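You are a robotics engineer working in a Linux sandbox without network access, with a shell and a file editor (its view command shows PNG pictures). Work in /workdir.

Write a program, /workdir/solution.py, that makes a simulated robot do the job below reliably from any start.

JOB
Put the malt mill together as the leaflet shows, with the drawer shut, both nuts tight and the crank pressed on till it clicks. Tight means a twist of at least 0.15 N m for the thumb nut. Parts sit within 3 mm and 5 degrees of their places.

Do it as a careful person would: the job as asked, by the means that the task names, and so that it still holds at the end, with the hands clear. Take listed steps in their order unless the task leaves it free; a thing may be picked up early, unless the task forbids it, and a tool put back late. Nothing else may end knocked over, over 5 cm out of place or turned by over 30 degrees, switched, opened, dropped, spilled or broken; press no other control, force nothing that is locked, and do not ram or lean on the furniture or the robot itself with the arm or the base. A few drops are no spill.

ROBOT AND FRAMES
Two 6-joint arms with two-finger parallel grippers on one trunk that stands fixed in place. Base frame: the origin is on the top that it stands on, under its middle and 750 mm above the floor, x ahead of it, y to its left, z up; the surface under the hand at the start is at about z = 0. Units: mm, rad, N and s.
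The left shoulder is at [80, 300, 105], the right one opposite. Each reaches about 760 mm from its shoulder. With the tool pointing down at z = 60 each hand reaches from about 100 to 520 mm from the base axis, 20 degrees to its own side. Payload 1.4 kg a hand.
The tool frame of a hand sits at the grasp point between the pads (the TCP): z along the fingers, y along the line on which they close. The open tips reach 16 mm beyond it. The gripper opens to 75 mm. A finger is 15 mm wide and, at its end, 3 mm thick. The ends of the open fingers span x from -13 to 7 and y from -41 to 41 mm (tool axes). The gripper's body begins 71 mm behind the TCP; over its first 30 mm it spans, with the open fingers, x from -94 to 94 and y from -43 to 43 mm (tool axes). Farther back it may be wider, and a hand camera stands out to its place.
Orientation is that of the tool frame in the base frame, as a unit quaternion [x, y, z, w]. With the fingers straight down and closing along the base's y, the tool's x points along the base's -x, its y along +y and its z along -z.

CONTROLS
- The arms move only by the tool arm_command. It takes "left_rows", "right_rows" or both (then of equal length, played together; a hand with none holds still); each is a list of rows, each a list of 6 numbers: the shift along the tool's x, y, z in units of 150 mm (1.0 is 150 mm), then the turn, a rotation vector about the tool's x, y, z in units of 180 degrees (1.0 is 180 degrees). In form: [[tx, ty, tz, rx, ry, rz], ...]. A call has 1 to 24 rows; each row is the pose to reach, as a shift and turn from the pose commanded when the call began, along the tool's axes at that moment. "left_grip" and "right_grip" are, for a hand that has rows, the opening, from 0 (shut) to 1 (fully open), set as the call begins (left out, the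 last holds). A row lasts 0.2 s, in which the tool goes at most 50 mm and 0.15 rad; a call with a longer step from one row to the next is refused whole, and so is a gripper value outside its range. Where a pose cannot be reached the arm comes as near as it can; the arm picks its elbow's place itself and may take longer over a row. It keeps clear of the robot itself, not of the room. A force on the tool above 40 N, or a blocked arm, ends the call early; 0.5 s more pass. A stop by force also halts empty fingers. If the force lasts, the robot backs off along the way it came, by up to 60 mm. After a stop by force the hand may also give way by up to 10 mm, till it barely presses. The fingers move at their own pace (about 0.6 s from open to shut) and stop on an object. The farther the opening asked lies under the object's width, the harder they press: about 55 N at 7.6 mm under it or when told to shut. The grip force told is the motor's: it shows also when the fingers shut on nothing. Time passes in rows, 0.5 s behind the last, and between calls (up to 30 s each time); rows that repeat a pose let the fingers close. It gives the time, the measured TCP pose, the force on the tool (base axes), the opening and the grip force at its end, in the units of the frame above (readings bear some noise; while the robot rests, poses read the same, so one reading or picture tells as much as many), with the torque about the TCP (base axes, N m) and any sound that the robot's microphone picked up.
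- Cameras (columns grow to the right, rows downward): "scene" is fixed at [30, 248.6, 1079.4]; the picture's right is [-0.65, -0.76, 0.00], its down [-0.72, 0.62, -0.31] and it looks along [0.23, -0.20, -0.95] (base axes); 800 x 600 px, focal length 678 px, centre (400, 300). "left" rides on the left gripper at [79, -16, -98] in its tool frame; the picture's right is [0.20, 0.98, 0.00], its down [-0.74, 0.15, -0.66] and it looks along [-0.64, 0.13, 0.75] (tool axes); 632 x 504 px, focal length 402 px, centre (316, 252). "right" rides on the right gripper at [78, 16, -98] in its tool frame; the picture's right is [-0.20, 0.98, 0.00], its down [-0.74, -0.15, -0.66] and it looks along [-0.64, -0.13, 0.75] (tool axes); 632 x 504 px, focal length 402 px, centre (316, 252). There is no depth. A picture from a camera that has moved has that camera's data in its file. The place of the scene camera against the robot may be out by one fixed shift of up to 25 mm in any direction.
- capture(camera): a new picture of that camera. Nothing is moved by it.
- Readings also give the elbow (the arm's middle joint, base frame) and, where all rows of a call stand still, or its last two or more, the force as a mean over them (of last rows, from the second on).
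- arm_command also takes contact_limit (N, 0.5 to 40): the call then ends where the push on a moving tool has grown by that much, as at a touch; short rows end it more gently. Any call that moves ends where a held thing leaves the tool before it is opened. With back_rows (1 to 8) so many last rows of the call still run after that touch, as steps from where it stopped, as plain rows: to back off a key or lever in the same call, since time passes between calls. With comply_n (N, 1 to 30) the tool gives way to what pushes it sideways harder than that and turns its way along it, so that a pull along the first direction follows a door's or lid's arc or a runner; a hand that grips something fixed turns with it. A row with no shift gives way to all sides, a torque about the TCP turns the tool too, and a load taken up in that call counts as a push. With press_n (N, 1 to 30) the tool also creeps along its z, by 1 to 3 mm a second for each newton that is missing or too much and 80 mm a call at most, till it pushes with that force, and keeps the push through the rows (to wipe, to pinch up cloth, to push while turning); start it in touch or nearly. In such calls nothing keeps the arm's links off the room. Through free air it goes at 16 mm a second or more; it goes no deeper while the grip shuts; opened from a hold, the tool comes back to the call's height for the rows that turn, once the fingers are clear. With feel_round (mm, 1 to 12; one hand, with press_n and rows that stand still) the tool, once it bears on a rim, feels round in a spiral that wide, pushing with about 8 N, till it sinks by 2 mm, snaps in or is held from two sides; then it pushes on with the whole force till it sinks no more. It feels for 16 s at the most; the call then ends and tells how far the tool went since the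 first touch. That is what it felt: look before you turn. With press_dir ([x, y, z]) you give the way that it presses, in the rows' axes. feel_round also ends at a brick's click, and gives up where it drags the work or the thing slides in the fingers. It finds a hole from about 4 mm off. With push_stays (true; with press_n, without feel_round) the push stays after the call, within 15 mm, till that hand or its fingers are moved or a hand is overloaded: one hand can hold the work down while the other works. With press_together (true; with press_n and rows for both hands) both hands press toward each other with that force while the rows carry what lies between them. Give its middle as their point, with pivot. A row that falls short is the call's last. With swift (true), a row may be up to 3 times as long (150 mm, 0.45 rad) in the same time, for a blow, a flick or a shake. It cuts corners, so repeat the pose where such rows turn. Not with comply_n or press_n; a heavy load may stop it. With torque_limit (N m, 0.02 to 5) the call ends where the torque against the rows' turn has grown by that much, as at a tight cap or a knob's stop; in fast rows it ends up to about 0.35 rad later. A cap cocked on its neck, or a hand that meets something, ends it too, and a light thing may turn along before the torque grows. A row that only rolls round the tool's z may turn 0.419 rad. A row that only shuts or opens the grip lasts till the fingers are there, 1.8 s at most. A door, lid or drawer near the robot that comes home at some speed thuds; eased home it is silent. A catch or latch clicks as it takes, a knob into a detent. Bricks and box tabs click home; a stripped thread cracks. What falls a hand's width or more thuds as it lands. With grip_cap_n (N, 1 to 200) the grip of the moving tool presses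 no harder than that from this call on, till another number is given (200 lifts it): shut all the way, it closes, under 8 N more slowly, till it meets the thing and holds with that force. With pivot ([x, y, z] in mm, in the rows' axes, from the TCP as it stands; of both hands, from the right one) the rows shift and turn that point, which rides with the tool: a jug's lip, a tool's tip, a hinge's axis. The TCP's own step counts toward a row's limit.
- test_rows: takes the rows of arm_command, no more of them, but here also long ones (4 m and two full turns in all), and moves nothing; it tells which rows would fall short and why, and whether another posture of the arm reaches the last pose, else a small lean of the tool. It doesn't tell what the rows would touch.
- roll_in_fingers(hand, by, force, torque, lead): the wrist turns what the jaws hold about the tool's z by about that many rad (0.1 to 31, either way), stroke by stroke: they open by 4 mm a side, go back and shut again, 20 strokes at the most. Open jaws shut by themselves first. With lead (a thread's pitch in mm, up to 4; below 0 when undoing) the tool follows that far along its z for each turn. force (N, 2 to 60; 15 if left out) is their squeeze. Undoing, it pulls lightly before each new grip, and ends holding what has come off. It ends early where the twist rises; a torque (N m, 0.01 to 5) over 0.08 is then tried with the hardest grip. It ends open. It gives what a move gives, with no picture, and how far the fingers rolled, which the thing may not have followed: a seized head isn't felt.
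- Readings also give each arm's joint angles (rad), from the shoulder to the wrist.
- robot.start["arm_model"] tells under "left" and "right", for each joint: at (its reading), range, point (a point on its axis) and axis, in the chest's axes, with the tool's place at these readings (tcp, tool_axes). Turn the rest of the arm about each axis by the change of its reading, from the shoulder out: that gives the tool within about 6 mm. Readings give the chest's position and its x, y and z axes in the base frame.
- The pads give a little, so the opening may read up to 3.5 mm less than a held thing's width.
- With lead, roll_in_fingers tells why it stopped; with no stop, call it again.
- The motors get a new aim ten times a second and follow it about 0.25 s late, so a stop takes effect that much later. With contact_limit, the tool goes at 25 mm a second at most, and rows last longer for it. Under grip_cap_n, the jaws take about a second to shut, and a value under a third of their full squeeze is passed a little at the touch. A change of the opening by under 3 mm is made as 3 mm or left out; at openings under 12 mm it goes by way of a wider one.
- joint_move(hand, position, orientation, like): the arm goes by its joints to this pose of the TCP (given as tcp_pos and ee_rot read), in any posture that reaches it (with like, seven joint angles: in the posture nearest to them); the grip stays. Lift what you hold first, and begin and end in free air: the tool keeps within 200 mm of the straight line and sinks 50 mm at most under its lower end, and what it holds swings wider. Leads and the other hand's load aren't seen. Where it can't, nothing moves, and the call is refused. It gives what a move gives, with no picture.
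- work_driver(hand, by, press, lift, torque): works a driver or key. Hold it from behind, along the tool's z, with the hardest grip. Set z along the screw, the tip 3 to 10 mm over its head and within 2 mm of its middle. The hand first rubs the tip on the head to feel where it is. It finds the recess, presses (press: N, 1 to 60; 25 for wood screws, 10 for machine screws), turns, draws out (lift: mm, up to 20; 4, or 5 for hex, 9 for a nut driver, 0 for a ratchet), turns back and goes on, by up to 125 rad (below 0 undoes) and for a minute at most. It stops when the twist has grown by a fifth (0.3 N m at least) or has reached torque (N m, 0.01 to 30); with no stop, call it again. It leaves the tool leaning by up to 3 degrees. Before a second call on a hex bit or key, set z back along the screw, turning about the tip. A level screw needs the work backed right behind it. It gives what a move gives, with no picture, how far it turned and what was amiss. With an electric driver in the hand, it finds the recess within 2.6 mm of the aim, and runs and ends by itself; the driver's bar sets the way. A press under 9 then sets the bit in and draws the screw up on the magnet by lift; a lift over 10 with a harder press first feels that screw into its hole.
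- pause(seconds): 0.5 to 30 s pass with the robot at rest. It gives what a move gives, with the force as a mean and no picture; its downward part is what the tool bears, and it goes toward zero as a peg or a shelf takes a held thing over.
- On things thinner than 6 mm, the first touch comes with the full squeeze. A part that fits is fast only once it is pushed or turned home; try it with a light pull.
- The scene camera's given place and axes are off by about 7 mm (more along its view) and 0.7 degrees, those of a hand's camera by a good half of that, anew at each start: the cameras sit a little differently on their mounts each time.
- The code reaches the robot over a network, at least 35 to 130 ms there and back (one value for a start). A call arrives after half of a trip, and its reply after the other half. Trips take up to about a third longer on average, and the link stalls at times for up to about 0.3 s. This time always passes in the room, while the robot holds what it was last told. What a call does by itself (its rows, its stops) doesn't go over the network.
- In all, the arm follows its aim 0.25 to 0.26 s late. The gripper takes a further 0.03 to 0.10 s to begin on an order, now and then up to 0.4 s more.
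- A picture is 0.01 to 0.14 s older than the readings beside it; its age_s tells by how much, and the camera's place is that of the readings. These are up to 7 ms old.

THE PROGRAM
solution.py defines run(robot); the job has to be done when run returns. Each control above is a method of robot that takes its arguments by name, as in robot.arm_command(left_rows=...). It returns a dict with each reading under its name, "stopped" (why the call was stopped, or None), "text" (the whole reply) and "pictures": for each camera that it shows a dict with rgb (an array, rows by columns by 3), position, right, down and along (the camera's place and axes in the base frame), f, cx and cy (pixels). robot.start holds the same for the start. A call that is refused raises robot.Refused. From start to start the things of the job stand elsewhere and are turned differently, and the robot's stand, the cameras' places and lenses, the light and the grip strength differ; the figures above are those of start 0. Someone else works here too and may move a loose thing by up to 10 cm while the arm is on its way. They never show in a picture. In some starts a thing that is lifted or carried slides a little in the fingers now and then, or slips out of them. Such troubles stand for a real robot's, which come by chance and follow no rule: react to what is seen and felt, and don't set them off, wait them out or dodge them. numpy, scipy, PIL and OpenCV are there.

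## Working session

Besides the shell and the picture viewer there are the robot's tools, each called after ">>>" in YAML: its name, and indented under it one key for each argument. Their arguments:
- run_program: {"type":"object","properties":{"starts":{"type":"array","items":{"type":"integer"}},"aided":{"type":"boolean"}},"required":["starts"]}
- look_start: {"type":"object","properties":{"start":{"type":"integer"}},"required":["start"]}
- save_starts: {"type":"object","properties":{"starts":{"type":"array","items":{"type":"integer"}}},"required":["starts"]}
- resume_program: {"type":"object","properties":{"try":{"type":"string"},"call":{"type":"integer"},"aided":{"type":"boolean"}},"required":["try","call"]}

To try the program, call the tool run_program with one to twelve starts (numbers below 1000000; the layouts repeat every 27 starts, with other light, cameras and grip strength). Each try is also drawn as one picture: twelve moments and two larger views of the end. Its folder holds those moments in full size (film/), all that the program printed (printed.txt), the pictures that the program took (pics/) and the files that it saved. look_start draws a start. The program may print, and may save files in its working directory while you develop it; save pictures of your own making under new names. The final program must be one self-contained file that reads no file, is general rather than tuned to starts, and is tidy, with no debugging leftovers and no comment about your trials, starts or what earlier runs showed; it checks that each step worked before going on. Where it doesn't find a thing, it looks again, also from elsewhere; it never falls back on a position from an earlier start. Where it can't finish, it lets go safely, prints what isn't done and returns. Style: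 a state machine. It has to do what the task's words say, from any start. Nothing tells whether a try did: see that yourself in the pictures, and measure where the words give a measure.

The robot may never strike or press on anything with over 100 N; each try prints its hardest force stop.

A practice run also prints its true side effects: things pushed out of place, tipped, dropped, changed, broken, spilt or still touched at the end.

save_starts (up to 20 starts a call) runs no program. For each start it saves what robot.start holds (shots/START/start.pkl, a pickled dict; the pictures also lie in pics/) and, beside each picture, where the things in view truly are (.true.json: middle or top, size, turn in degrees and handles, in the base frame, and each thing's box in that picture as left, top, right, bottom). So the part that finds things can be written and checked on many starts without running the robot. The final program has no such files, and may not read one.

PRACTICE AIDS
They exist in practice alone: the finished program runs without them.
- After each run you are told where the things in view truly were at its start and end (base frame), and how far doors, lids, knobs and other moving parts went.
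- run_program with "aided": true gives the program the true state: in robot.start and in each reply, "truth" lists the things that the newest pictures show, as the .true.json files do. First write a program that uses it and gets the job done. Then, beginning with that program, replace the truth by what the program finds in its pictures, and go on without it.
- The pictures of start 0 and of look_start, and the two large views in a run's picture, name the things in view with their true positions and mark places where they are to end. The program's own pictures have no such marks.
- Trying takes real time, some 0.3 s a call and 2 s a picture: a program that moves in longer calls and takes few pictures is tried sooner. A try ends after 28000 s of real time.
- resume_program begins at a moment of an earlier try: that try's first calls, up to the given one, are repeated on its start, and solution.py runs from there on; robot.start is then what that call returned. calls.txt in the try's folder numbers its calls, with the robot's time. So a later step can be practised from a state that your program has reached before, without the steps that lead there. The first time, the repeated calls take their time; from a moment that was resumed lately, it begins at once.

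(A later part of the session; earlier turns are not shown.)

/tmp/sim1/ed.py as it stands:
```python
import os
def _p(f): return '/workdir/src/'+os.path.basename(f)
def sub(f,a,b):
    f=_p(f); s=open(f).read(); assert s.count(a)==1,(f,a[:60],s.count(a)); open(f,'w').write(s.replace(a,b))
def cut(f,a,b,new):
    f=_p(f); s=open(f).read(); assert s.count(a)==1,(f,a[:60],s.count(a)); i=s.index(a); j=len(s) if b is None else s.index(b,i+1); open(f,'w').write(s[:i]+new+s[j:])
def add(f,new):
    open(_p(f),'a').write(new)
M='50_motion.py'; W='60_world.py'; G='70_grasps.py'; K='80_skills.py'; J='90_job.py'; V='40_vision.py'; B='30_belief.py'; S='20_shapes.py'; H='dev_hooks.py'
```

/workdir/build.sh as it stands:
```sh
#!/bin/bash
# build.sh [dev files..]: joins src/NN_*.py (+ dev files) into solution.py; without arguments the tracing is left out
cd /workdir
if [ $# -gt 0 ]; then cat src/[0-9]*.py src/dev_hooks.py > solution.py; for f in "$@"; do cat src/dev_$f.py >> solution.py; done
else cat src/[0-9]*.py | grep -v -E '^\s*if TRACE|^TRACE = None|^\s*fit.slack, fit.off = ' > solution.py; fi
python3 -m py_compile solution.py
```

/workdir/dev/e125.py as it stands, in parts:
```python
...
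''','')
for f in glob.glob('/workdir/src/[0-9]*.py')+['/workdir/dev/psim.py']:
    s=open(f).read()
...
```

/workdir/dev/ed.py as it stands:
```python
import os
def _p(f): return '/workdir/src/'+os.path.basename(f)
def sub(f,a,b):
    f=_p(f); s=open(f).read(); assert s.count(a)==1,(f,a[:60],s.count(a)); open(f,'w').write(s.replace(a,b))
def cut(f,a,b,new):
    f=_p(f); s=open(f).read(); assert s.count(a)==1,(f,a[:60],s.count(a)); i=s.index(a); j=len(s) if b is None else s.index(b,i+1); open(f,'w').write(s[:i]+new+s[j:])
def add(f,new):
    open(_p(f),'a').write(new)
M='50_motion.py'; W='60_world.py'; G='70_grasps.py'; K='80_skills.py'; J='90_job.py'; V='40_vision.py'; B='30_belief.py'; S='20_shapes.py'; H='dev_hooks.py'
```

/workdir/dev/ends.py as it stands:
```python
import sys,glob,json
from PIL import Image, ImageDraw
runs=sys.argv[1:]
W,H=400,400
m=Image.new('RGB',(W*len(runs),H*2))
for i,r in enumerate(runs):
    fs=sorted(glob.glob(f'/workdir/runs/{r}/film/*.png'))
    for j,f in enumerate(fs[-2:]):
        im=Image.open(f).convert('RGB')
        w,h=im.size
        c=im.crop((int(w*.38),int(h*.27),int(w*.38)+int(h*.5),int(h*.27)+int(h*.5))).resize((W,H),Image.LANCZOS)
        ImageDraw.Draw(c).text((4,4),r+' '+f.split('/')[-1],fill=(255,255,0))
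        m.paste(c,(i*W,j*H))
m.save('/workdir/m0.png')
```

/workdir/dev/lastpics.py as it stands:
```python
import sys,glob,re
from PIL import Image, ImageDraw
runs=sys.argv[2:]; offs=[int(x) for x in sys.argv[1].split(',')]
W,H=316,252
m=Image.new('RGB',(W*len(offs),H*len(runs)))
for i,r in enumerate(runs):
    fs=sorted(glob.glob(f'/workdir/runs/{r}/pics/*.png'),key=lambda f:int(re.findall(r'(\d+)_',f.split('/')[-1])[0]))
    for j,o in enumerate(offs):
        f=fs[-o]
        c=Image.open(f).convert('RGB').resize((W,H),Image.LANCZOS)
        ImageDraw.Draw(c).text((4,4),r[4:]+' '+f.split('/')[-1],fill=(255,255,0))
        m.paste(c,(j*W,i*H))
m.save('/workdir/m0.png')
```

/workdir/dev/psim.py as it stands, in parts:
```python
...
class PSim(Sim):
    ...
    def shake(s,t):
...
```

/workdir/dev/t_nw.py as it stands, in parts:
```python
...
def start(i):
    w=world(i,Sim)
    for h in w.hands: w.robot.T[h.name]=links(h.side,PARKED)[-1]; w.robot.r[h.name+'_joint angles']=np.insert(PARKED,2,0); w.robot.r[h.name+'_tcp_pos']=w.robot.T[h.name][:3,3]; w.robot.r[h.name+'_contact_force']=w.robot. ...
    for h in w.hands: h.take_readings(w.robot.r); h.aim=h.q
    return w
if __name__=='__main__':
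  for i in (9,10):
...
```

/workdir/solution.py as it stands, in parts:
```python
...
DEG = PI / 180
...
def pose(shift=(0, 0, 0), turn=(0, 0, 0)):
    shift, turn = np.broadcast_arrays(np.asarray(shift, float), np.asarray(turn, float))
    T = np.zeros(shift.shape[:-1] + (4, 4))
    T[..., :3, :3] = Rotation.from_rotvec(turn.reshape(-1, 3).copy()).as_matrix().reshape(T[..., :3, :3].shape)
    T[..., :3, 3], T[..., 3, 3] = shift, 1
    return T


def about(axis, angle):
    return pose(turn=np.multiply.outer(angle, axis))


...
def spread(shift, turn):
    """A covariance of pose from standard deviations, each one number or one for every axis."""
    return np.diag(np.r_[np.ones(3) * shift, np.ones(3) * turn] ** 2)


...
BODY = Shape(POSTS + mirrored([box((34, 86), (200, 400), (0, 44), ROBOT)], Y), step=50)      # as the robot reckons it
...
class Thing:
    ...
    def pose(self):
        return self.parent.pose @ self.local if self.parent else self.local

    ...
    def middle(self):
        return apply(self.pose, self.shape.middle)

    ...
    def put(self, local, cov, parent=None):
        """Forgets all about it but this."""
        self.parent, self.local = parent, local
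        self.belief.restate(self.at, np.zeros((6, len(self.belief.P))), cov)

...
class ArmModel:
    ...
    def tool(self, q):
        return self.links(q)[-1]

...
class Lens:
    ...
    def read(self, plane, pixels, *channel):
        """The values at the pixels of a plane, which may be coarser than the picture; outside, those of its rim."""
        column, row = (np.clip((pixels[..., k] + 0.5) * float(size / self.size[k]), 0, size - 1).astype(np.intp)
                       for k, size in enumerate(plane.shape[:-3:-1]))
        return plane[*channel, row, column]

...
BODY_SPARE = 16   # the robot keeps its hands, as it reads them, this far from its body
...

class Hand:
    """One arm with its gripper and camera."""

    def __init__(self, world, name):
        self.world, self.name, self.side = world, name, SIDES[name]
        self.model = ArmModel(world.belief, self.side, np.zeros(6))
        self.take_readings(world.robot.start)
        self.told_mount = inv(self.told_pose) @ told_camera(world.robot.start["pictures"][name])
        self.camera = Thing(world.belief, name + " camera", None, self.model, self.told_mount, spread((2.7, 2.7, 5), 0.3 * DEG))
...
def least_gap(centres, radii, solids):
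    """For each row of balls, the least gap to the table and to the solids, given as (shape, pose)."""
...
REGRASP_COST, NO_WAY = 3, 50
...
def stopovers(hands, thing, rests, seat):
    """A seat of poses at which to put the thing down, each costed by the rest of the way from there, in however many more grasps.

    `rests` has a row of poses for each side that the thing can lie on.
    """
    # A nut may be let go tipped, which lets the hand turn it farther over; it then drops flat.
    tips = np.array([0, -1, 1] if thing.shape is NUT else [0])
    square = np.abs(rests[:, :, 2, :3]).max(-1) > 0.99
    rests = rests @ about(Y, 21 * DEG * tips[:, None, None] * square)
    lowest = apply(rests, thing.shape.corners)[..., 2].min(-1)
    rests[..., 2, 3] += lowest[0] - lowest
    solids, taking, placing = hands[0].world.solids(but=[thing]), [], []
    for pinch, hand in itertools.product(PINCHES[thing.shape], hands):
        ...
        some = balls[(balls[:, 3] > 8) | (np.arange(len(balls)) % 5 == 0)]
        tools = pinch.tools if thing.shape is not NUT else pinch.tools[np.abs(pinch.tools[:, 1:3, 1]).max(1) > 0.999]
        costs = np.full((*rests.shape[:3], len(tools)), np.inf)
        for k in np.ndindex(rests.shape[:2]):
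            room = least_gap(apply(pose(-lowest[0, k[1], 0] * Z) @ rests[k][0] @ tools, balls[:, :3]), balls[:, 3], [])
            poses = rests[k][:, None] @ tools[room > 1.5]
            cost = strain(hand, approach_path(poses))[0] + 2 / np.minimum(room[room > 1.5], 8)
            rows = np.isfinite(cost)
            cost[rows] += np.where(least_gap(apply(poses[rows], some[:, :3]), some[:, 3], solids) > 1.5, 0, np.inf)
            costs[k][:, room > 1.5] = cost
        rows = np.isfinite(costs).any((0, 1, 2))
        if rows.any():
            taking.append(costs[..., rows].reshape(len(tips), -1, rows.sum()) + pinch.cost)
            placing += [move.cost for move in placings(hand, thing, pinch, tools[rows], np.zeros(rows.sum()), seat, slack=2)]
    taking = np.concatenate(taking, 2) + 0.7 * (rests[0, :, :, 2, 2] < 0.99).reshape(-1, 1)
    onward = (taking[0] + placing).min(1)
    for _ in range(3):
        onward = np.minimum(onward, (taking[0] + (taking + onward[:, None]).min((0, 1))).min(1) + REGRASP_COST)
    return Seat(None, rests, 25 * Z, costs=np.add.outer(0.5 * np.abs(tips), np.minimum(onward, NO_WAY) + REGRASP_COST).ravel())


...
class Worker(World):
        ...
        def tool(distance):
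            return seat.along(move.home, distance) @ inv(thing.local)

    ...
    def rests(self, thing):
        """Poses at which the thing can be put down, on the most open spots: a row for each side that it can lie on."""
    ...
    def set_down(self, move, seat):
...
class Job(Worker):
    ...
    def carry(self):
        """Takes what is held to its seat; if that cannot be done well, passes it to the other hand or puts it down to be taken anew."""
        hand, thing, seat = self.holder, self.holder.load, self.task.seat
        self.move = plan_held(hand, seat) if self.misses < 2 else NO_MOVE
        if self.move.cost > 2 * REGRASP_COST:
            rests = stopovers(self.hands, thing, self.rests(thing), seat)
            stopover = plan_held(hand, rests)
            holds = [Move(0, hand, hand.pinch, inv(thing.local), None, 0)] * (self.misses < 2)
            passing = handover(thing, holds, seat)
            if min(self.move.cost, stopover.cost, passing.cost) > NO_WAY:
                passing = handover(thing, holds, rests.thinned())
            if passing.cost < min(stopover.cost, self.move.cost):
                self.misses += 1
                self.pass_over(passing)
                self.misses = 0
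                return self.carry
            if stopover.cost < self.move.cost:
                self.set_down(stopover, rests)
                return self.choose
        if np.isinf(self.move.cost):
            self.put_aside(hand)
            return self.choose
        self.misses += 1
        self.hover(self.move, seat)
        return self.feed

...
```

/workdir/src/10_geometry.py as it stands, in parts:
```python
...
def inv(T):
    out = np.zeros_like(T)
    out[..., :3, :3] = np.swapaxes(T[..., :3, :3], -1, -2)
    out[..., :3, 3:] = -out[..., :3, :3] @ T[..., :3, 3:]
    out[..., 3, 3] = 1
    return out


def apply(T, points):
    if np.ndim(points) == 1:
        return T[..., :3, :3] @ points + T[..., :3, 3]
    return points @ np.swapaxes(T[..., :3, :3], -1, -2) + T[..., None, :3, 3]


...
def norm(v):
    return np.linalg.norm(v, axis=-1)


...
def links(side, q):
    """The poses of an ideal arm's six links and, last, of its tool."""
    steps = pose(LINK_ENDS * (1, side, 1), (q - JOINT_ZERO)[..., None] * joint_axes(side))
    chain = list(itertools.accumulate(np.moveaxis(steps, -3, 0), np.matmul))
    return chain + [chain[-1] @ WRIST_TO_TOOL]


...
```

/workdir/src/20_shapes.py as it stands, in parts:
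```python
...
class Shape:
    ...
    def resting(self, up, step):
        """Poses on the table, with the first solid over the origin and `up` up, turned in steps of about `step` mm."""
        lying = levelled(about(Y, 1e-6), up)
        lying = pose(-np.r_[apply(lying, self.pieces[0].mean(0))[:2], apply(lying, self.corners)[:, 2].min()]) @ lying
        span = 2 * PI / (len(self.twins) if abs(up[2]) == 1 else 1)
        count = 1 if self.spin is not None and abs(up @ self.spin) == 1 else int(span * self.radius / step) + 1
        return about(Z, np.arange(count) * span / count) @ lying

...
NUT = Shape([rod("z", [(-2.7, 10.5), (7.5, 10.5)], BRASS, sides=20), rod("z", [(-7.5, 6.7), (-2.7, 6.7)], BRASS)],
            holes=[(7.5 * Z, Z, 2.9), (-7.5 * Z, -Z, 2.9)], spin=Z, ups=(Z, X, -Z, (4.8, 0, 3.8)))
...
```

View /workdir/m0.png

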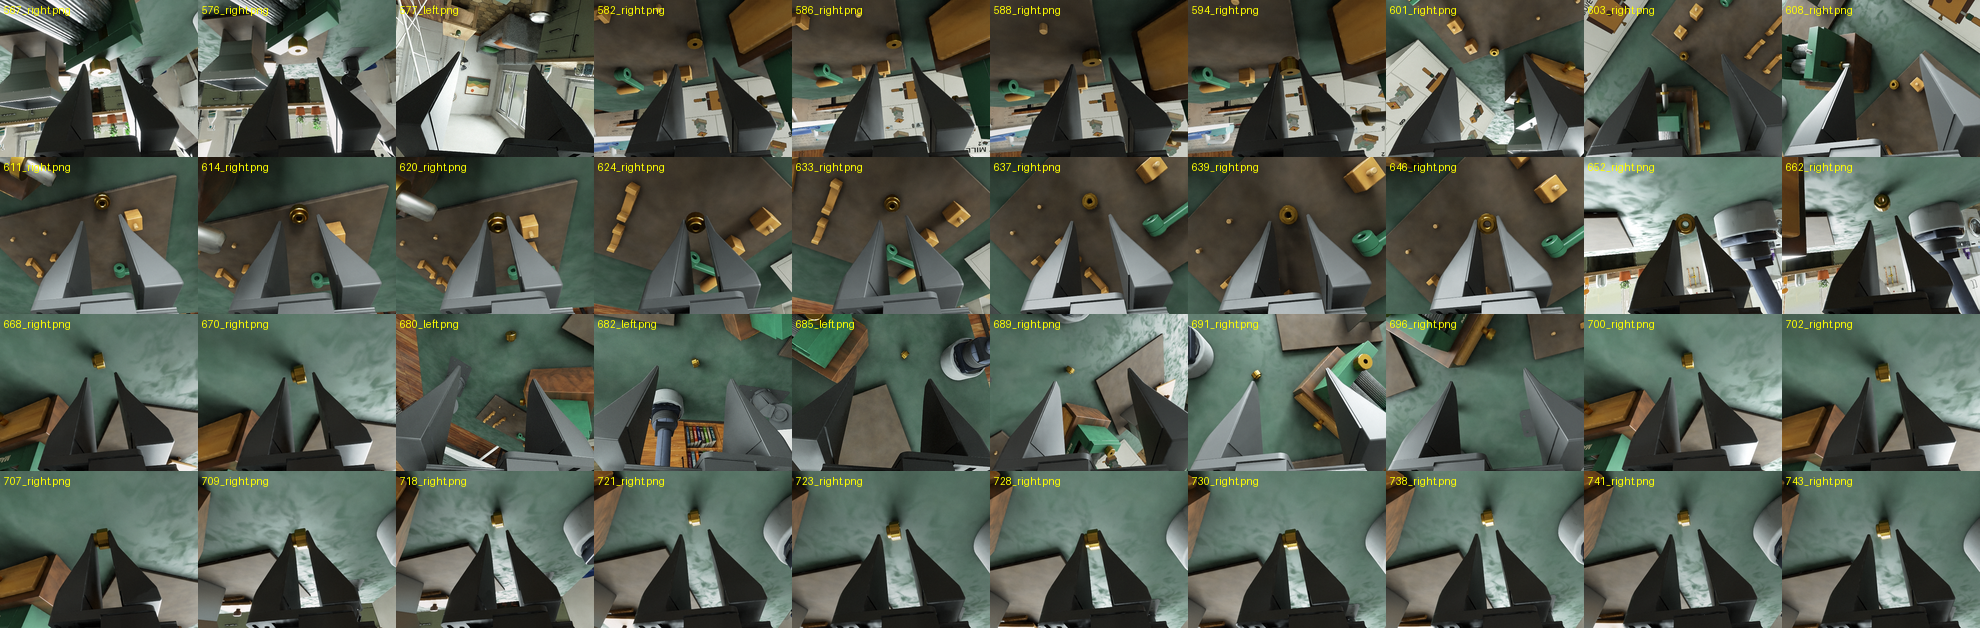

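```bash
cd /workdir/dev; cat t_nw.py | cut -c1-250 | head -20; cat > t278.py <<'E'
import sys
args=sys.argv[1:]; sys.argv=['x','[]']
from t_nw import *
import sim
Hand.any_way=sim._any; Hand.route=sim._route
def state(tilt_up, at=(137,-53), yaw=90):
    w=start(8); f=w.frame
    f.put(pose((327,-119,0),(0,0,-47*DEG)),spread(.3,.003))
    for k,part in zip(w.tasks[:6],[w.drawer,*w.rollers,*w.caps,w.nuts[1]]):
        part.put(k.seat.poses[np.argmin(k.seat.costs)],0,f); k.part=part; k.fed=k.fast=k.done=True; w.fitted.append(part)
    n=w.nuts[0]; T=about(Z,yaw*DEG)@NUT.resting(NUT.ups[tilt_up],np.inf)[0]
    n.put(pose((*at,0))@T,spread(.3,.003)); w.task=w.tasks[6]; w.task.parts=[n]; w.stood_for=w.tasks[1]
    return w,n
if __name__=='__main__':
  print(NUT.ups)
  for yaw in eval(args[0]):
    w,n=state(int(args[1]),yaw=yaw); print('yaw',yaw,'axis',n.pose[:3,2].round(2)); w.state=w.choose
    for _ in range(12):
        if w.state==w.feed: print('  -> feed'); break
        try: w.state=w.state()
        except Setback as e: print('  setback',e); w.state=w.choose
        if w.state==w.choose: print('     now at',n.middle.round(),n.pose[:3,2].round(2))
E
cd ..; ./build.sh 0; cp solution.py dev/solution_dev.py; cp keep/sol_final_b.py solution.py; grep -n "sys.path" dev/*.py | head; sed -n '/^NUT = /,/^CRANK/p' src/20_shapes.py | head -5
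```

```text
import sys
sys.argv=['x','[]']
from sim import *
import sim
class Stop(BaseException): pass
def anyw(h,goal,free):
    print('RRT',h.name,'start',(h.q/DEG).round(),'goal',(goal/DEG).round(),'room',h.room(np.array([h.q,goal])).round(1).tolist())
    q=np.linspace(h.q,goal,12); print(h.room(q).round().T); ch=links(h.side,q); print('wrist',(inv(ch[0])@ch[4])[:,0,3].round(), 'tcp',h.model.tool(np.array([h.q,goal]))[:,:3,3].round().tolist())
    raise Stop
Hand.any_way=anyw; S.FRAME_FRICTION=0; S.TRACE=None
def start(i):
    w=world(i,Sim)
    for h in w.hands: w.robot.T[h.name]=links(h.side,PARKED)[-1]; w.robot.r[h.name+'_joint angles']=np.insert(PARKED,2,0); w.robot.r[h.name+'_tcp_pos']=w.robot.T[h.name][:3,3]; w.robot.r[h.name+'_contact_force']=w.robot.r[h.name+'_ft_torque']=[0,0,0]
    for h in w.hands: h.take_readings(w.robot.r); h.aim=h.q
    return w
if __name__=='__main__':
  for i in (9,10):
    w=start(i)
    try: w.run()
    except Stop: pass
dev/crop.py:3:sys.path.insert(0,'/workdir/dev')
dev/fake.py:2:sys.path.insert(0,'/workdir')
dev/rd.py:3:sys.path.insert(0,'/workdir')
dev/sw.py:1:import sys; sys.path.insert(0,'/workdir')
dev/tru.py:2:sys.path.insert(0,'/workdir')
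dev/vm.py:3:sys.path.insert(0,'/workdir/dev')
dev/vs.py:2:sys.path.insert(0,'/workdir/dev')
NUT = Shape([rod("z", [(-2.7, 10.5), (7.5, 10.5)], BRASS, sides=20), rod("z", [(-7.5, 6.7), (-2.7, 6.7)], BRASS)],
            holes=[(7.5 * Z, Z, 2.9), (-7.5 * Z, -Z, 2.9)], spin=Z, ups=(Z, X, -Z, (4.8, 0, 3.8)))
CRANK = Shape([rod("x", [(0, 11), (20, 11)], GREEN), box((13, 19.6), (-6.4, 6.4), (-80.7, 0), GREEN),
```

```bash
cd /workdir; export OMP_NUM_THREADS=1 OPENBLAS_NUM_THREADS=1; ./build.sh 0; cd dev; sed -i 's/^def state(/S.TRACE=lambda *a:0\ndef state(/' t278.py; (timeout 280 python3 t278.py "[0,90]" 1 > s_a.txt 2>&1 & timeout 280 python3 t278.py "[180,270]" 1 > s_b.txt 2>&1; wait); cut -c1-170 s_a.txt s_b.txt | head -90; cp ../keep/sol_final_b.py ../solution.py
```

```text
[[ 0.   0.   1. ]
 [ 1.   0.   0. ]
 [-0.  -0.  -1. ]
 [ 0.8  0.   0.6]]
yaw 0 axis [-1.  0. -0.]
   fetch nut 1 11.5 right [11.  0.  0.] lean 0 stopover
   regrasp inf stopover 10.5 passing inf [142.4 -50.   10.4] [ 1.  0. -0.]
     now at [142. -50.  10.] [-1.  0. -0.]
   fetch nut 1 11.5 right [11.  0.  0.] lean 0 stopover
   regrasp inf stopover 10.5 passing inf [142.4 -50.   10.4] [ 1.  0. -0.]
     now at [142. -50.  10.] [-1. -0.  0.]
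   fetch nut 1 11.5 right [11.  0.  0.] lean 0 stopover
   regrasp inf stopover 10.5 passing inf [142.4 -50.   10.4] [ 1.  0. -0.]
     now at [142. -50.  10.] [-1. -0.  0.]
   fetch nut 1 11.5 right [11.  0.  0.] lean 0 stopover
   regrasp inf stopover 10.5 passing inf [142.4 -50.   10.4] [ 1.  0. -0.]
     now at [142. -50.  10.] [-1. -0.  0.]
yaw 90 axis [-0. -1. -0.]
   fetch nut 1 6.5 right [10.6 -0.   5.2] lean 15 stopover
   regrasp inf stopover 5.9 passing inf [ 171.3 -161.3    9.9] [0.8 0.  0.6]
     now at [ 171. -161.   10.] [-0.6  0.6  0.6]
   fetch nut 1 1.5 right [ 6.7 -0.  11.1] lean 14 4.5
  -> feed
[[ 0.   0.   1. ]
 [ 1.   0.   0. ]
 [-0.  -0.  -1. ]
 [ 0.8  0.   0.6]]
yaw 180 axis [ 1. -0. -0.]
   fetch nut 1 11.6 left [11.  0.  0.] lean 0 stopover
   regrasp inf stopover 10.5 passing inf [292.1 458.8  10.4] [ 1.  0. -0.]
     now at [292. 459.  10.] [-0.9  0.5 -0. ]
   fetch nut 1 6.7 left [10.6 -0.   5.2] lean 15 stopover
   regrasp inf stopover 6.0 passing inf [161.8  10.5   9.9] [0.8 0.  0.6]
     now at [162.  10.  10.] [-0.8 -0.2  0.6]
   fetch nut 1 6.5 left [ 9.5 -0.   7.9] lean 8 stopover
   regrasp inf stopover 6.0 passing inf [139.1 -41.6   9.9] [0.8 0.  0.6]
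     now at [139. -42.  10.] [0.4 0.7 0.6]
   fetch nut 1 1.6 right [ 7.8 -0.  10.2] lean 7 4.5
yaw 270 axis [ 0.  1. -0.]
   fetch nut 1 6.7 right [10.9 -0.   3.8] lean 8 stopover
   regrasp inf stopover 6.0 passing inf [141.3 -51.3   9.9] [0.8 0.  0.6]
     now at [141. -51.  10.] [-0.6  0.6  0.6]
   fetch nut 1 6.8 right [10.6 -0.   5.2] lean 23 stopover
   regrasp inf stopover 5.9 passing inf [141.3 -51.3   9.9] [0.8 0.  0.6]
     now at [141. -51.  10.] [-0.6  0.6  0.6]
   fetch nut 1 6.8 right [10.6 -0.   5.2] lean 23 stopover
   regrasp inf stopover 5.9 passing inf [141.3 -51.3   9.9] [0.8 0.  0.6]
     now at [141. -51.  10.] [-0.6  0.6  0.6]
   fetch nut 1 6.8 right [10.6 -0.   5.2] lean 23 stopover
   regrasp inf stopover 5.9 passing inf [141.3 -51.3   9.9] [0.8 0.  0.6]
     now at [141. -51.  10.] [-0.6  0.6  0.6]
```

```bash
cd /workdir; grep -n "BODY" src/[0-9]*.py | cut -c1-200; sed -n '/    def clearance/,/^    def [a-z_]*(/p' src/50_motion.py | head -40; sed -n '/^def least_gap/,/^def /p' src/*.py | head -20; sed -n '/^class Task/,/^class Job/p' src/90_job.py; grep -n "stopovers(" src/[0-9]*.py dev/*.py | grep -v "^dev/e[0-9]" | grep -v solution_dev | cut -c1-150; rm dev/solution_dev.py
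```

```text
src/20_shapes.py:175:ROLLER_BODY = rod("x", [(-41, 14.5), (-39.6, 15.9), (39.6, 15.9), (41, 14.5)], METAL, sides=20)
src/20_shapes.py:176:SHORT_ROLLER = Shape([ROLLER_BODY, rod("x", [(-59, 4.6), (59, 4.6)], METAL, sides=12)], spin=X, twins=HALF_TURN)
src/20_shapes.py:178:DRIVE_ROLLER = Shape([ROLLER_BODY, rod("x", [(-59, 4.6), (88.2, 4.6)], METAL, sides=12), *DRIVE_END], spin=X)
src/20_shapes.py:217:BODY = Shape(POSTS + mirrored([box((34, 86), (200, 400), (0, 44), ROBOT)], Y), step=50)      # as the robot reckons it
src/50_motion.py:8:BODY_SPARE = 16   # the robot keeps its hands, as it reads them, this far from its body
src/50_motion.py:63:        robot = np.minimum(least_gap(as_read, radii[outer] + BODY_SPARE, [(BODY, pose(1000 * Z))]),
    def clearance(self, q, opening=None, ignore=()):
        return self.gaps(q, opening, ignore)[:, ::2].min(1)

    def room(self, q):
def least_gap(centres, radii, solids):
    """For each row of balls, the least gap to the table and to the solids, given as (shape, pose)."""
    room = np.minimum((centres[..., 2] - radii).min(-1), FAR)
    low, high = centres.min(1) - radii.max(), centres.max(1) + radii.max()
    for shape, T in solids:
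        corners = apply(T, shape.corners)
        rows = np.nonzero(((low < corners.max(0) + FAR) & (high > corners.min(0) - FAR)).all(1))[0]
        local = apply(inv(T), centres[rows])
        beyond = np.maximum(shape.low - local, local - shape.high).max(-1) - radii
        row, ball = np.nonzero(beyond < room[rows, None])
        if len(row):
            np.minimum.at(room, rows[row], shape.heights(local[row, ball]).min(1) - radii[ball])
    return room


def ball_gap(centres, radii, others, other_radii):
class Task:
    """One step of the leaflet: any one of the `parts` goes into the seat, by the skill `feed`, and is then made fast.

    It counts as seated `within` so many mm and degrees.
    """

    def __init__(self, label, parts, seat, feed, fasten=None, within=(2.8, 4.5)):
        self.label, self.parts, self.seat, self.feed, self.fasten, self.within = label, parts, seat, feed, fasten, within
        self.part, self.fed, self.fast, self.done, self.effort = None, False, False, False, 0

    def misfit(self):
        """The nearest of the seat's poses, and how far the part is from it in mm and rad, leaving out turns that do not matter."""
        local, homes = inv(self.seat.base.pose) @ self.part.pose, self.seat.poses
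        axes = [X] if self.part.shape is CRANK else [X, Y, Z] if self.part.shape.spin is None else [self.part.shape.spin]
        home = homes[gap(homes, local)[1].argmin()]
        return home, norm((local - home)[:3, 3]), max(norm((local - home)[:3, :3] @ axis) for axis in axes)


class Job(Worker):
src/70_grasps.py:212:def stopovers(hands, thing, rests, seat):
src/90_job.py:132:            rests = stopovers(self.hands, thing, self.rests(thing), task.seat)
src/90_job.py:159:            rests = stopovers(self.hands, thing, self.rests(thing), seat)
dev/sol_c7a.py:1616:def stopovers(hands, thing, rests, seat):
dev/sol_c7a.py:2262:            option = cheapest([plan(self.hands, thing, stopovers(self.hands, thing, self.rests(thing), task.seat)),
dev/sol_c7a.py:2280:            rests = stopovers(self.hands, thing, self.rests(thing), seat)
dev/sol_c8a.py:1696:def stopovers(hands, thing, rests, seat):
dev/sol_c8a.py:2356:            option = cheapest([plan(self.hands, thing, stopovers(self.hands, thing, self.rests(thing), task.seat)),
dev/sol_c8a.py:2374:            rests = stopovers(self.hands, thing, self.rests(thing), seat)
dev/sol_c9a.py:1739:def stopovers(hands, thing, rests, seat):
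dev/sol_c9a.py:2414:            option = cheapest([plan(self.hands, thing, stopovers(self.hands, thing, self.rests(thing), task.seat)),
dev/sol_c9a.py:2432:            rests = stopovers(self.hands, thing, self.rests(thing), seat)
dev/t_127.py:12:rests=step('stopovers',lambda:S.stopovers(w.hands,th,w.rests(th),seat))
dev/t_b.py:8:        t0=time.time(); R=w.rests(nut); st=stopovers(w.hands,nut,R,seat); t1=time.time()
dev/t_cap.py:15:so=S.stopovers(w.hands,th,w.rests(th),seat); print('stop costs',so.costs.min(),(so.costs<50).sum(),S.plan(w.hands,th,so).cost,time.tim
dev/t_cap2.py:10:so=S.stopovers(w.hands,th,R,seat); c=so.costs.reshape(len(R),-1,24); print(c.min(2).round(1))
dev/t_g.py:15:        m=plan(w.hands,t,stopovers(w.hands,t,w.rests(t),seat)); h=cheapest([plan_handover(hand,t,seat) for hand in w.hands])
dev/t_g2.py:7:st=stopovers(w.hands,t,w.rests(t),seat); print(st.costs.reshape(3,-1,24).min(-1))
```

```bash
cd /workdir; sed -n 44,72p src/50_motion.py; grep -n "def solids" -A10 src/60_world.py; grep -n "^def roomy_balls" -B1 -A10 src/*.py
```

```text
        self.force = np.array(reply.get(self.name + "_mean force", reply[self.name + "_contact_force"]))
        self.torque = np.array(reply[self.name + "_ft_torque"])

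    # ---- what is in the way

    def balls(self, q, opening=None):
        """Centres and radii of balls that cover the arm."""
        chain = self.model.links(q)
        hand = roomy_balls(self.side, self.opening if opening is None else opening)
        arm = np.stack([apply(chain[link], np.array(point)) for link, point, _ in ARM_BALLS], -2)
        radii = np.r_[hand[:, 3], [radius + 5 for _, _, radius in ARM_BALLS]]
        return np.concatenate([apply(chain[-1], hand[:, :3]), arm], -2), radii

    def gaps(self, q, opening=None, ignore=()):
        """For each of the postures q, the arm's least gaps to the things, to unexplored space and to the robot."""
        centres, radii = self.balls(q, opening)
        outer, upper = slice(0, -len(ARM_BALLS)), slice(-len(ARM_BALLS), 5 - len(ARM_BALLS))
        big = radii > 8
        as_read = apply(pose(1000 * Z) @ links(self.side, q)[-1] @ inv(self.model.tool(q)), centres[:, outer])
        robot = np.minimum(least_gap(as_read, radii[outer] + BODY_SPARE, [(BODY, pose(1000 * Z))]),
                           ball_gap(centres[:, outer][:, big[outer]], radii[outer][big[outer]], centres[:, upper], radii[upper]))
        if self.other not in ignore:
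            theirs, their_radii = self.other.balls(self.other.q[None])
            mine, those = big | (np.arange(len(radii)) % 7 == 0), (their_radii > 8) | (np.arange(len(their_radii)) % 7 == 0)
            robot = np.minimum(robot, ball_gap(centres[:, mine], radii[mine], theirs[:, those], their_radii[those]) - 25)
        things = least_gap(centres, radii, self.world.solids(but=[*ignore, self.load]))
        roving = np.delete(np.arange(len(radii)), [upper.start, upper.start + 1])      # the others stay by the shoulder
        return np.stack([things, least_gap(centres[:, roving], radii[roving], self.world.unknown), robot], -1)

53:    def solids(self, but=()):
54-        return [(thing.shape, thing.pose) for thing in self.things if thing.known and thing not in but]
55-
56-    @property
57-    def mill(self):
58-        """The frame and all that has been put on it."""
59-        return [thing for thing in self.things if thing.rides_on(self.frame)]
60-
61-    @contextlib.contextmanager
62-    def wary(self, space):
63-        """For a while, keeps the arms out of a space where things may be that have not been seen."""
src/20_shapes.py-254-
src/20_shapes.py:255:def roomy_balls(side, opening):
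src/20_shapes.py-256-    """The same, but those far from the fingertips have some to spare."""
src/20_shapes.py-257-    balls = hand_balls(side, round(opening))
src/20_shapes.py-258-    return balls + np.outer(np.clip(-0.06 * balls[:, 2], 0, 5), (0, 0, 0, 1))
src/20_shapes.py-259-
src/20_shapes.py-260-
src/20_shapes.py-261-# The rest of an arm as (link, point on it, radius).
src/20_shapes.py-262-ARM_BALLS = ([(1, (0, 0, z), 42) for z in (60, 110, 160, 210, 264)] + [(2, (-60, 0, z), 38) for z in (45, 95, 145, 195, 245)]
src/20_shapes.py-263-             + [(3, (x, 0, 70), 36) for x in (-35, 0, 35)])
```

```bash
cd /workdir/dev; cat > e131.py <<'E'
from ed import *
sub(M,'''        as_read = apply(pose(1000 * Z) @ links(self.side, q)[-1] @ inv(self.model.tool(q)), centres[:, outer])
        robot = np.minimum(least_gap(as_read, radii[outer] + BODY_SPARE, [(BODY, pose(1000 * Z))]),
''','''        as_read = apply(links(self.side, q)[-1] @ inv(self.model.tool(q)), centres[:, outer])
        robot = np.minimum(body_gap(as_read, radii[outer]),
''')
import re,glob
f=[p for p in glob.glob('/workdir/src/[0-9]*.py') if 'class Hand:' in open(p).read()][0]; print(f)
sub(f,'class Hand:','''def body_gap(centres, radii):
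    """For each row of balls, how much nearer to its body the robot would let them come."""
    return least_gap(centres + 1000 * Z, radii + BODY_SPARE, [(BODY, pose(1000 * Z))])


class Hand:''')
sub(G,'def stopovers(hands, thing, rests, seat):','def stopovers(hands, thing, rests, seat, used):')
sub(G,'''    `rests` has a row of poses for each side that the thing can lie on.
''','''    `rests` has a row of poses for each side that the thing can lie on.  Spots that have been `used` cost more, so as not to go in circles.
''')
sub(G,'''            cost[rows] += np.where(least_gap(apply(poses[rows], some[:, :3]), some[:, 3], solids) > 1.5, 0, np.inf)
''','''            centres = apply(poses[rows], some[:, :3])
            cost[rows] += np.where(np.minimum(least_gap(centres, some[:, 3], solids), body_gap(centres, some[:, 3])) > 1.5, 0, np.inf)
''')
sub(G,'''    taking = np.concatenate(taking, 2) + 0.7 * (rests[0, :, :, 2, 2] < 0.99).reshape(-1, 1)
''','''    again = REGRASP_COST * (norm(rests[0, :, :, :3, 3].reshape(-1, 1, 3) - np.reshape(used, (-1, 3))) < 60).sum(1)
    taking = np.concatenate(taking, 2) + 0.7 * (rests[0, :, :, 2, 2] < 0.99).reshape(-1, 1) + again[:, None]
''')
sub(G,'np.minimum(onward, NO_WAY) + REGRASP_COST).ravel())','np.minimum(onward, NO_WAY + again) + REGRASP_COST).ravel())')
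sub(J,'''        self.part, self.fed, self.fast, self.done, self.effort = None, False, False, False, 0
''','''        self.part, self.fed, self.fast, self.done, self.effort = None, False, False, False, 0
        self.stops = []      # where a part has been put down to be taken anew
''')
sub(J,'rests = stopovers(self.hands, thing, self.rests(thing), task.seat)','rests = stopovers(self.hands, thing, self.rests(thing), task.seat, task.stops)')
sub(J,'rests = stopovers(self.hands, thing, self.rests(thing), seat)','rests = stopovers(self.hands, thing, self.rests(thing), seat, self.task.stops)')
sub(J,'''                self.set_down(stopover, rests)
''','''                self.task.stops.append(stopover.home[:3, 3])
                self.set_down(stopover, rests)
''')
E
python3 e131.py; cd ..; export OMP_NUM_THREADS=1 OPENBLAS_NUM_THREADS=1; grep -n "^def norm" -A3 src/10_geometry.py; ./build.sh 0; cd dev; (timeout 280 python3 t278.py "[0,90]" 1 > s_a.txt 2>&1 & timeout 280 python3 t278.py "[180,270]" 1 > s_b.txt 2>&1; wait); cut -c1-170 s_a.txt s_b.txt | grep -v "^ \[\|^\[\["| head -90; cp ../keep/sol_final_b.py ../solution.py
```

```text
/workdir/src/50_motion.py
93:def norm(v):
94-    return np.linalg.norm(v, axis=-1)
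95-
96-
yaw 0 axis [-1.  0. -0.]
   fetch nut 1 11.6 left [11.  0.  0.] lean 0 stopover
   regrasp inf stopover 10.5 passing inf [289.4 462.3  10.4] [ 1.  0. -0.]
     now at [289. 462.  10.] [ 0.3 -1.  -0. ]
   fetch nut 1 6.7 left [10.2 -0.   6.6] lean 22 stopover
   regrasp inf stopover 6.0 passing inf [158.7  11.3   9.9] [0.8 0.  0.6]
     now at [159.  11.  10.] [ 0.6 -0.6  0.6]
   fetch nut 1 1.7 right [ 7.8 -0.  10.2] lean 7 4.5
  -> feed
yaw 90 axis [-0. -1. -0.]
   fetch nut 1 6.5 right [10.6 -0.   5.2] lean 15 stopover
   regrasp inf stopover 5.9 passing inf [ 171.3 -161.3    9.9] [0.8 0.  0.6]
     now at [ 171. -161.   10.] [-0.6  0.6  0.6]
   fetch nut 1 1.5 right [ 6.7 -0.  11.1] lean 14 4.5
  -> feed
yaw 180 axis [ 1. -0. -0.]
   fetch nut 1 11.6 left [11.  0.  0.] lean 0 stopover
   regrasp inf stopover 10.5 passing inf [292.1 458.8  10.4] [ 1.  0. -0.]
     now at [292. 459.  10.] [-0.9  0.5 -0. ]
   fetch nut 1 6.7 left [10.2 -0.   6.6] lean 23 stopover
   regrasp inf stopover 6.0 passing inf [158.7  11.3   9.9] [0.8 0.  0.6]
     now at [159.  11.  10.] [ 0.6 -0.6  0.6]
   fetch nut 1 1.7 right [ 7.8 -0.  10.2] lean 7 4.5
  -> feed
yaw 270 axis [ 0.  1. -0.]
   fetch nut 1 6.7 right [10.9 -0.   3.8] lean 8 stopover
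   regrasp inf stopover 6.1 passing inf [ 170.9 -161.6    9.9] [0.8 0.  0.6]
     now at [ 171. -162.   10.] [-0.4  0.7  0.6]
   fetch nut 1 1.6 right [ 6.7 -0.  11.1] lean 14 4.5
  -> feed
```

```bash
cd /workdir; export OMP_NUM_THREADS=1 OPENBLAS_NUM_THREADS=1; ./build.sh 0; cd dev; cat > tnut.py <<'E'
import sys
a=sys.argv[1:]
from psim import *
S.TRACE=None
STANDS={0:(211,-13,-21),5:(203,55,-14),8:(327,-119,-47),10:(275,-58,-32),6:(314,-99,-41),13:(207,15,-6),24:(308,-89,-41),2:(240,-18,-26)}
for i in eval(a[0]):
    r=np.random.default_rng(i); L=list(STANDS)[i%8]; x,y,yaw=STANDS[L]
    w=start(L); w.rng=r; f=w.frame; f.put(pose((x,y,0),(0,0,yaw*DEG)),spread(.3,.003)); w.stood_for=w.tasks[1]
    K=(6,5,6,4)[i//8%4]
    parts=[w.drawer,*w.rollers,*w.caps,*w.nuts]
    for k,part in zip(w.tasks[:K],parts):
        part.put(k.seat.poses[np.argmin(k.seat.costs)],0,f); k.part=part; k.fed=k.fast=k.done=True; w.fitted.append(part)
    n=parts[K]; k=w.task=w.tasks[K]; k.parts=[n]
    n.put(pose((r.uniform(170,380),r.uniform(-330,80),0)),spread(.3,.003))
    for _ in range(4):
        p0=n.pose; PSim.shake(w,n)
        if abs(n.pose[2,2]-1)>.05: break
        if _<3: n.put(p0,spread(.3,.003))
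    at,up=n.middle.round(),n.pose[2,:3].round(1); w.shaken=k; w.picks=-20; w.state=w.choose; t0=time.time(); log_=[]
    for step in range(24):
        if w.state==w.feed: break
        try: w.state=w.state()
        except Setback as e: log_.append(str(e)); w.state=w.choose
    print(i,'L',L,n.name,at,up,'ok' if w.state==w.feed else 'FAIL','picks',w.picks+20,'%.0fs'%(time.time()-t0),log_[:3],flush=True)
E
(timeout 420 python3 tnut.py "range(0,200,2)" > s_a.txt 2>&1 & timeout 420 python3 tnut.py "range(1,200,2)" > s_b.txt 2>&1; wait); cat s_a.txt s_b.txt | grep -E "^[0-9]+ L|Error|Trace" | cut -c1-200 > s_c.txt; wc -l s_c.txt; grep -o "\(ok\|FAIL\) picks [0-9]*" s_c.txt | sort | uniq -c; grep -E "FAIL|picks [5-9]|\['" s_c.txt; tail -3 s_a.txt | cut -c1-200; cp ../keep/sol_final_b.py ../solution.py
```

```text
14 s_c.txt
      1 FAIL picks 12
      7 ok picks 2
      2 ok picks 3
      3 ok picks 4
      1 ok picks 5
0 L 0 nut 2 [ 249. -228.   16.] [-0.  0. -1.] ok picks 5 120s []
2 L 8 nut 2 [ 212. -128.   10.] [0.8 0.  0.6] ok picks 4 53s ['the nut 2 cannot be taken where it lies']
4 L 6 nut 2 [ 433. -132.   10.] [ 1.  0. -0.] FAIL picks 12 146s ['the nut 2 cannot be taken where it lies', 'the nut 2 cannot be taken where it lies', 'no hand can get at the nut 2']
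2 L 8 nut 2 [ 212. -128.   10.] [0.8 0.  0.6] ok picks 4 53s ['the nut 2 cannot be taken where it lies']
4 L 6 nut 2 [ 433. -132.   10.] [ 1.  0. -0.] FAIL picks 12 146s ['the nut 2 cannot be taken where it lies', 'the nut 2 cannot be taken where it lies', 'no hand can get at the nut 2']
6 L 24 nut 2 [ 362. -196.    8.] [-0.  0. -1.] ok picks 4 88s []
```

```bash
cd /workdir; export OMP_NUM_THREADS=1 OPENBLAS_NUM_THREADS=1; sort -n dev/s_c.txt | cut -c1-110; cp keep/sol_final_b.py solution.py; cd dev; echo OLD; (timeout 300 python3 tnut.py "[0,6]" > s_a.txt 2>&1 & timeout 300 python3 tnut.py "[2,4]" > s_b.txt 2>&1; wait); cat s_a.txt s_b.txt | grep -E "^[0-9]+ L|Error|Trace" | cut -c1-160
```

```text
0 L 0 nut 2 [ 249. -228.   16.] [-0.  0. -1.] ok picks 5 120s []
1 L 5 nut 2 [358. 105.   8.] [-0.  0. -1.] ok picks 3 56s []
2 L 8 nut 2 [ 212. -128.   10.] [0.8 0.  0.6] ok picks 4 53s ['the nut 2 cannot be taken where it lies']
3 L 10 nut 2 [ 185. -266.   18.] [ 1.  0. -0.] ok picks 2 25s []
4 L 6 nut 2 [ 433. -132.   10.] [ 1.  0. -0.] FAIL picks 12 146s ['the nut 2 cannot be taken where it lies', '
5 L 13 nut 2 [397.  22.   8.] [-0.  0. -1.] ok picks 4 80s []
6 L 24 nut 2 [ 362. -196.    8.] [-0.  0. -1.] ok picks 4 88s []
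7 L 2 nut 2 [299. 105.  10.] [0.8 0.  0.6] ok picks 2 22s []
9 L 5 nut 1 [ 424. -277.   16.] [0. 0. 1.] ok picks 2 33s []
11 L 10 nut 1 [ 156. -152.   10.] [0.8 0.  0.6] ok picks 2 35s []
13 L 13 nut 1 [409.  53.  10.] [ 1.  0. -0.] ok picks 2 36s []
15 L 2 nut 1 [355. -46.  10.] [0.8 0.  0.6] ok picks 2 25s []
17 L 5 nut 2 [ 346. -276.   16.] [-0.  0. -1.] ok picks 3 56s []
19 L 10 nut 2 [227. 128.  18.] [0.8 0.  0.6] ok picks 2 32s []
OLD
0 L 0 nut 2 [ 249. -228.   16.] [-0.  0. -1.] ok picks 4 87s []
6 L 24 nut 2 [ 362. -196.    8.] [-0.  0. -1.] ok picks 4 79s []
2 L 8 nut 2 [ 212. -128.   10.] [0.8 0.  0.6] FAIL picks 9 185s ['the nut 2 cannot be taken where it lies']
```

```bash
cd /workdir/dev; cat > e132.py <<'E'
from ed import *
sub(G,'''  Spots that have been `used` cost more, so as not to go in circles.
''','''
    To lie as at one of the poses `used` before costs more, so that the work does not go in circles.
''')
sub(G,'''    again = REGRASP_COST * (norm(rests[0, :, :, :3, 3].reshape(-1, 1, 3) - np.reshape(used, (-1, 3))) < 60).sum(1)
''','''    unlike = rests[0].reshape(-1, 1, 4, 4) - np.reshape(used, (-1, 4, 4))
    again = REGRASP_COST * ((norm(unlike[..., :3, 3]) < 60) & (norm(unlike[..., 2, :3]) < 0.5)).sum(1)
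''')
sub(J,'self.task.stops.append(stopover.home[:3, 3])','self.task.stops.append(stopover.home)')
sub(J,'# where a part has been put down to be taken anew','# the poses at which a part has been put down to be taken anew')
E
python3 e132.py; cd ..; export OMP_NUM_THREADS=1 OPENBLAS_NUM_THREADS=1; ./build.sh 0; cd dev; ( (timeout 200 python3 tnut.py "[0,2]"; timeout 200 python3 sim.py "[21]") > s_a.txt 2>&1 & (timeout 150 python3 t278.py "[0,270]" 1;  timeout 250 python3 sim.py "[2,22]") > s_b.txt 2>&1; wait); grep -h -E "^[0-9]+ L|^yaw|-> feed|now at|== layout|stopover$|Traceback|Error|Not done|put together|: the |: no " s_a.txt s_b.txt | cut -c1-120; cd ..; ./build.sh; python3 dev/unused.py | tail -3; diff keep/sol_final_b.py solution.py; md5sum solution.py
```

```text
0 L 0 nut 2 [ 249. -228.   16.] [-0.  0. -1.] ok picks 4 99s []
2 L 8 nut 2 [ 212. -128.   10.] [0.8 0.  0.6] ok picks 4 60s ['the nut 2 cannot be taken where it lies']
== layout 21
   fetch cap 1 7.1 right [  0. -22.  -7.] lean 8 stopover
The mill is put together.
yaw 0 axis [-1.  0. -0.]
   fetch nut 1 11.6 left [11.  0.  0.] lean 0 stopover
     now at [289. 462.  10.] [ 0.3 -1.  -0. ]
   fetch nut 1 6.7 left [10.2 -0.   6.6] lean 22 stopover
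     now at [159.  11.  10.] [ 0.6 -0.6  0.6]
  -> feed
yaw 270 axis [ 0.  1. -0.]
   fetch nut 1 6.7 right [10.9 -0.   3.8] lean 8 stopover
     now at [ 171. -162.   10.] [-0.4  0.7  0.6]
  -> feed
== layout 2
   fetch cap 1 7.8 right [ 9.7 31.4  6. ] lean 16 stopover
The mill is put together.
== layout 22
   fetch nut 1 13.1 right [8.7 6.7 0. ] lean 38 stopover
   fetch nut 1 6.7 right [10.6 -0.   5.2] lean 15 stopover
The mill is put together.
2838 lines; longest 140 over 150: 0 over 140: 0
924a925,929
> def body_gap(centres, radii):
>     """For each row of balls, how much nearer to its body the robot would let them come."""
>     return least_gap(centres + 1000 * Z, radii + BODY_SPARE, [(BODY, pose(1000 * Z))])
> 
> 
974,975c979,980
<         as_read = apply(pose(1000 * Z) @ links(self.side, q)[-1] @ inv(self.model.tool(q)), centres[:, outer])
<         robot = np.minimum(least_gap(as_read, radii[outer] + BODY_SPARE, [(BODY, pose(1000 * Z))]),
---
>         as_read = apply(links(self.side, q)[-1] @ inv(self.model.tool(q)), centres[:, outer])
>         robot = np.minimum(body_gap(as_read, radii[outer]),
1903c1908
< def stopovers(hands, thing, rests, seat):
---
> def stopovers(hands, thing, rests, seat, used):
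1906a1912
>     To lie as at one of the poses `used` before costs more, so that the work does not go in circles.
1925c1931,1932
<             cost[rows] += np.where(least_gap(apply(poses[rows], some[:, :3]), some[:, 3], solids) > 1.5, 0, np.inf)
---
>             centres = apply(poses[rows], some[:, :3])
>             cost[rows] += np.where(np.minimum(least_gap(centres, some[:, 3], solids), body_gap(centres, some[:, 3])) > 1.5, 0, np.inf)
1931c1938,1940
<     taking = np.concatenate(taking, 2) + 0.7 * (rests[0, :, :, 2, 2] < 0.99).reshape(-1, 1)
---
>     unlike = rests[0].reshape(-1, 1, 4, 4) - np.reshape(used, (-1, 4, 4))
>     again = REGRASP_COST * ((norm(unlike[..., :3, 3]) < 60) & (norm(unlike[..., 2, :3]) < 0.5)).sum(1)
>     taking = np.concatenate(taking, 2) + 0.7 * (rests[0, :, :, 2, 2] < 0.99).reshape(-1, 1) + again[:, None]
1935c1944
<     return Seat(None, rests, 25 * Z, costs=np.add.outer(0.5 * np.abs(tips), np.minimum(onward, NO_WAY) + REGRASP_COST).ravel())
---
>     return Seat(None, rests, 25 * Z, costs=np.add.outer(0.5 * np.abs(tips), np.minimum(onward, NO_WAY + again) + REGRASP_COST).ravel())
2554a2564
>         self.stops = []      # the poses at which a part has been put down to be taken anew
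2661c2671
<             rests = stopovers(self.hands, thing, self.rests(thing), task.seat)
---
>             rests = stopovers(self.hands, thing, self.rests(thing), task.seat, task.stops)
2687c2697
<             rests = stopovers(self.hands, thing, self.rests(thing), seat)
---
>             rests = stopovers(self.hands, thing, self.rests(thing), seat, self.task.stops)
2698a2709
>                 self.task.stops.append(stopover.home)
6f03b00c1b8c40d61831d451c1dee0f7  solution.py
```

```bash
cd /workdir; python3 dev/ends.py 071_start273 071_start283 071_start287 071_start295; cp m0.png m1.png; python3 dev/lastpics.py 28,27,26,25,24 071_start283 071_start287; python3 -c "
from PIL import Image
a=Image.open('/workdir/m1.png');b=Image.open('/workdir/m0.png')
m=Image.new('RGB',(a.width,a.height+b.height));m.paste(a,(0,0));m.paste(b,(0,a.height));m.save('/workdir/m0.png')"
```

```text
(no output)
```

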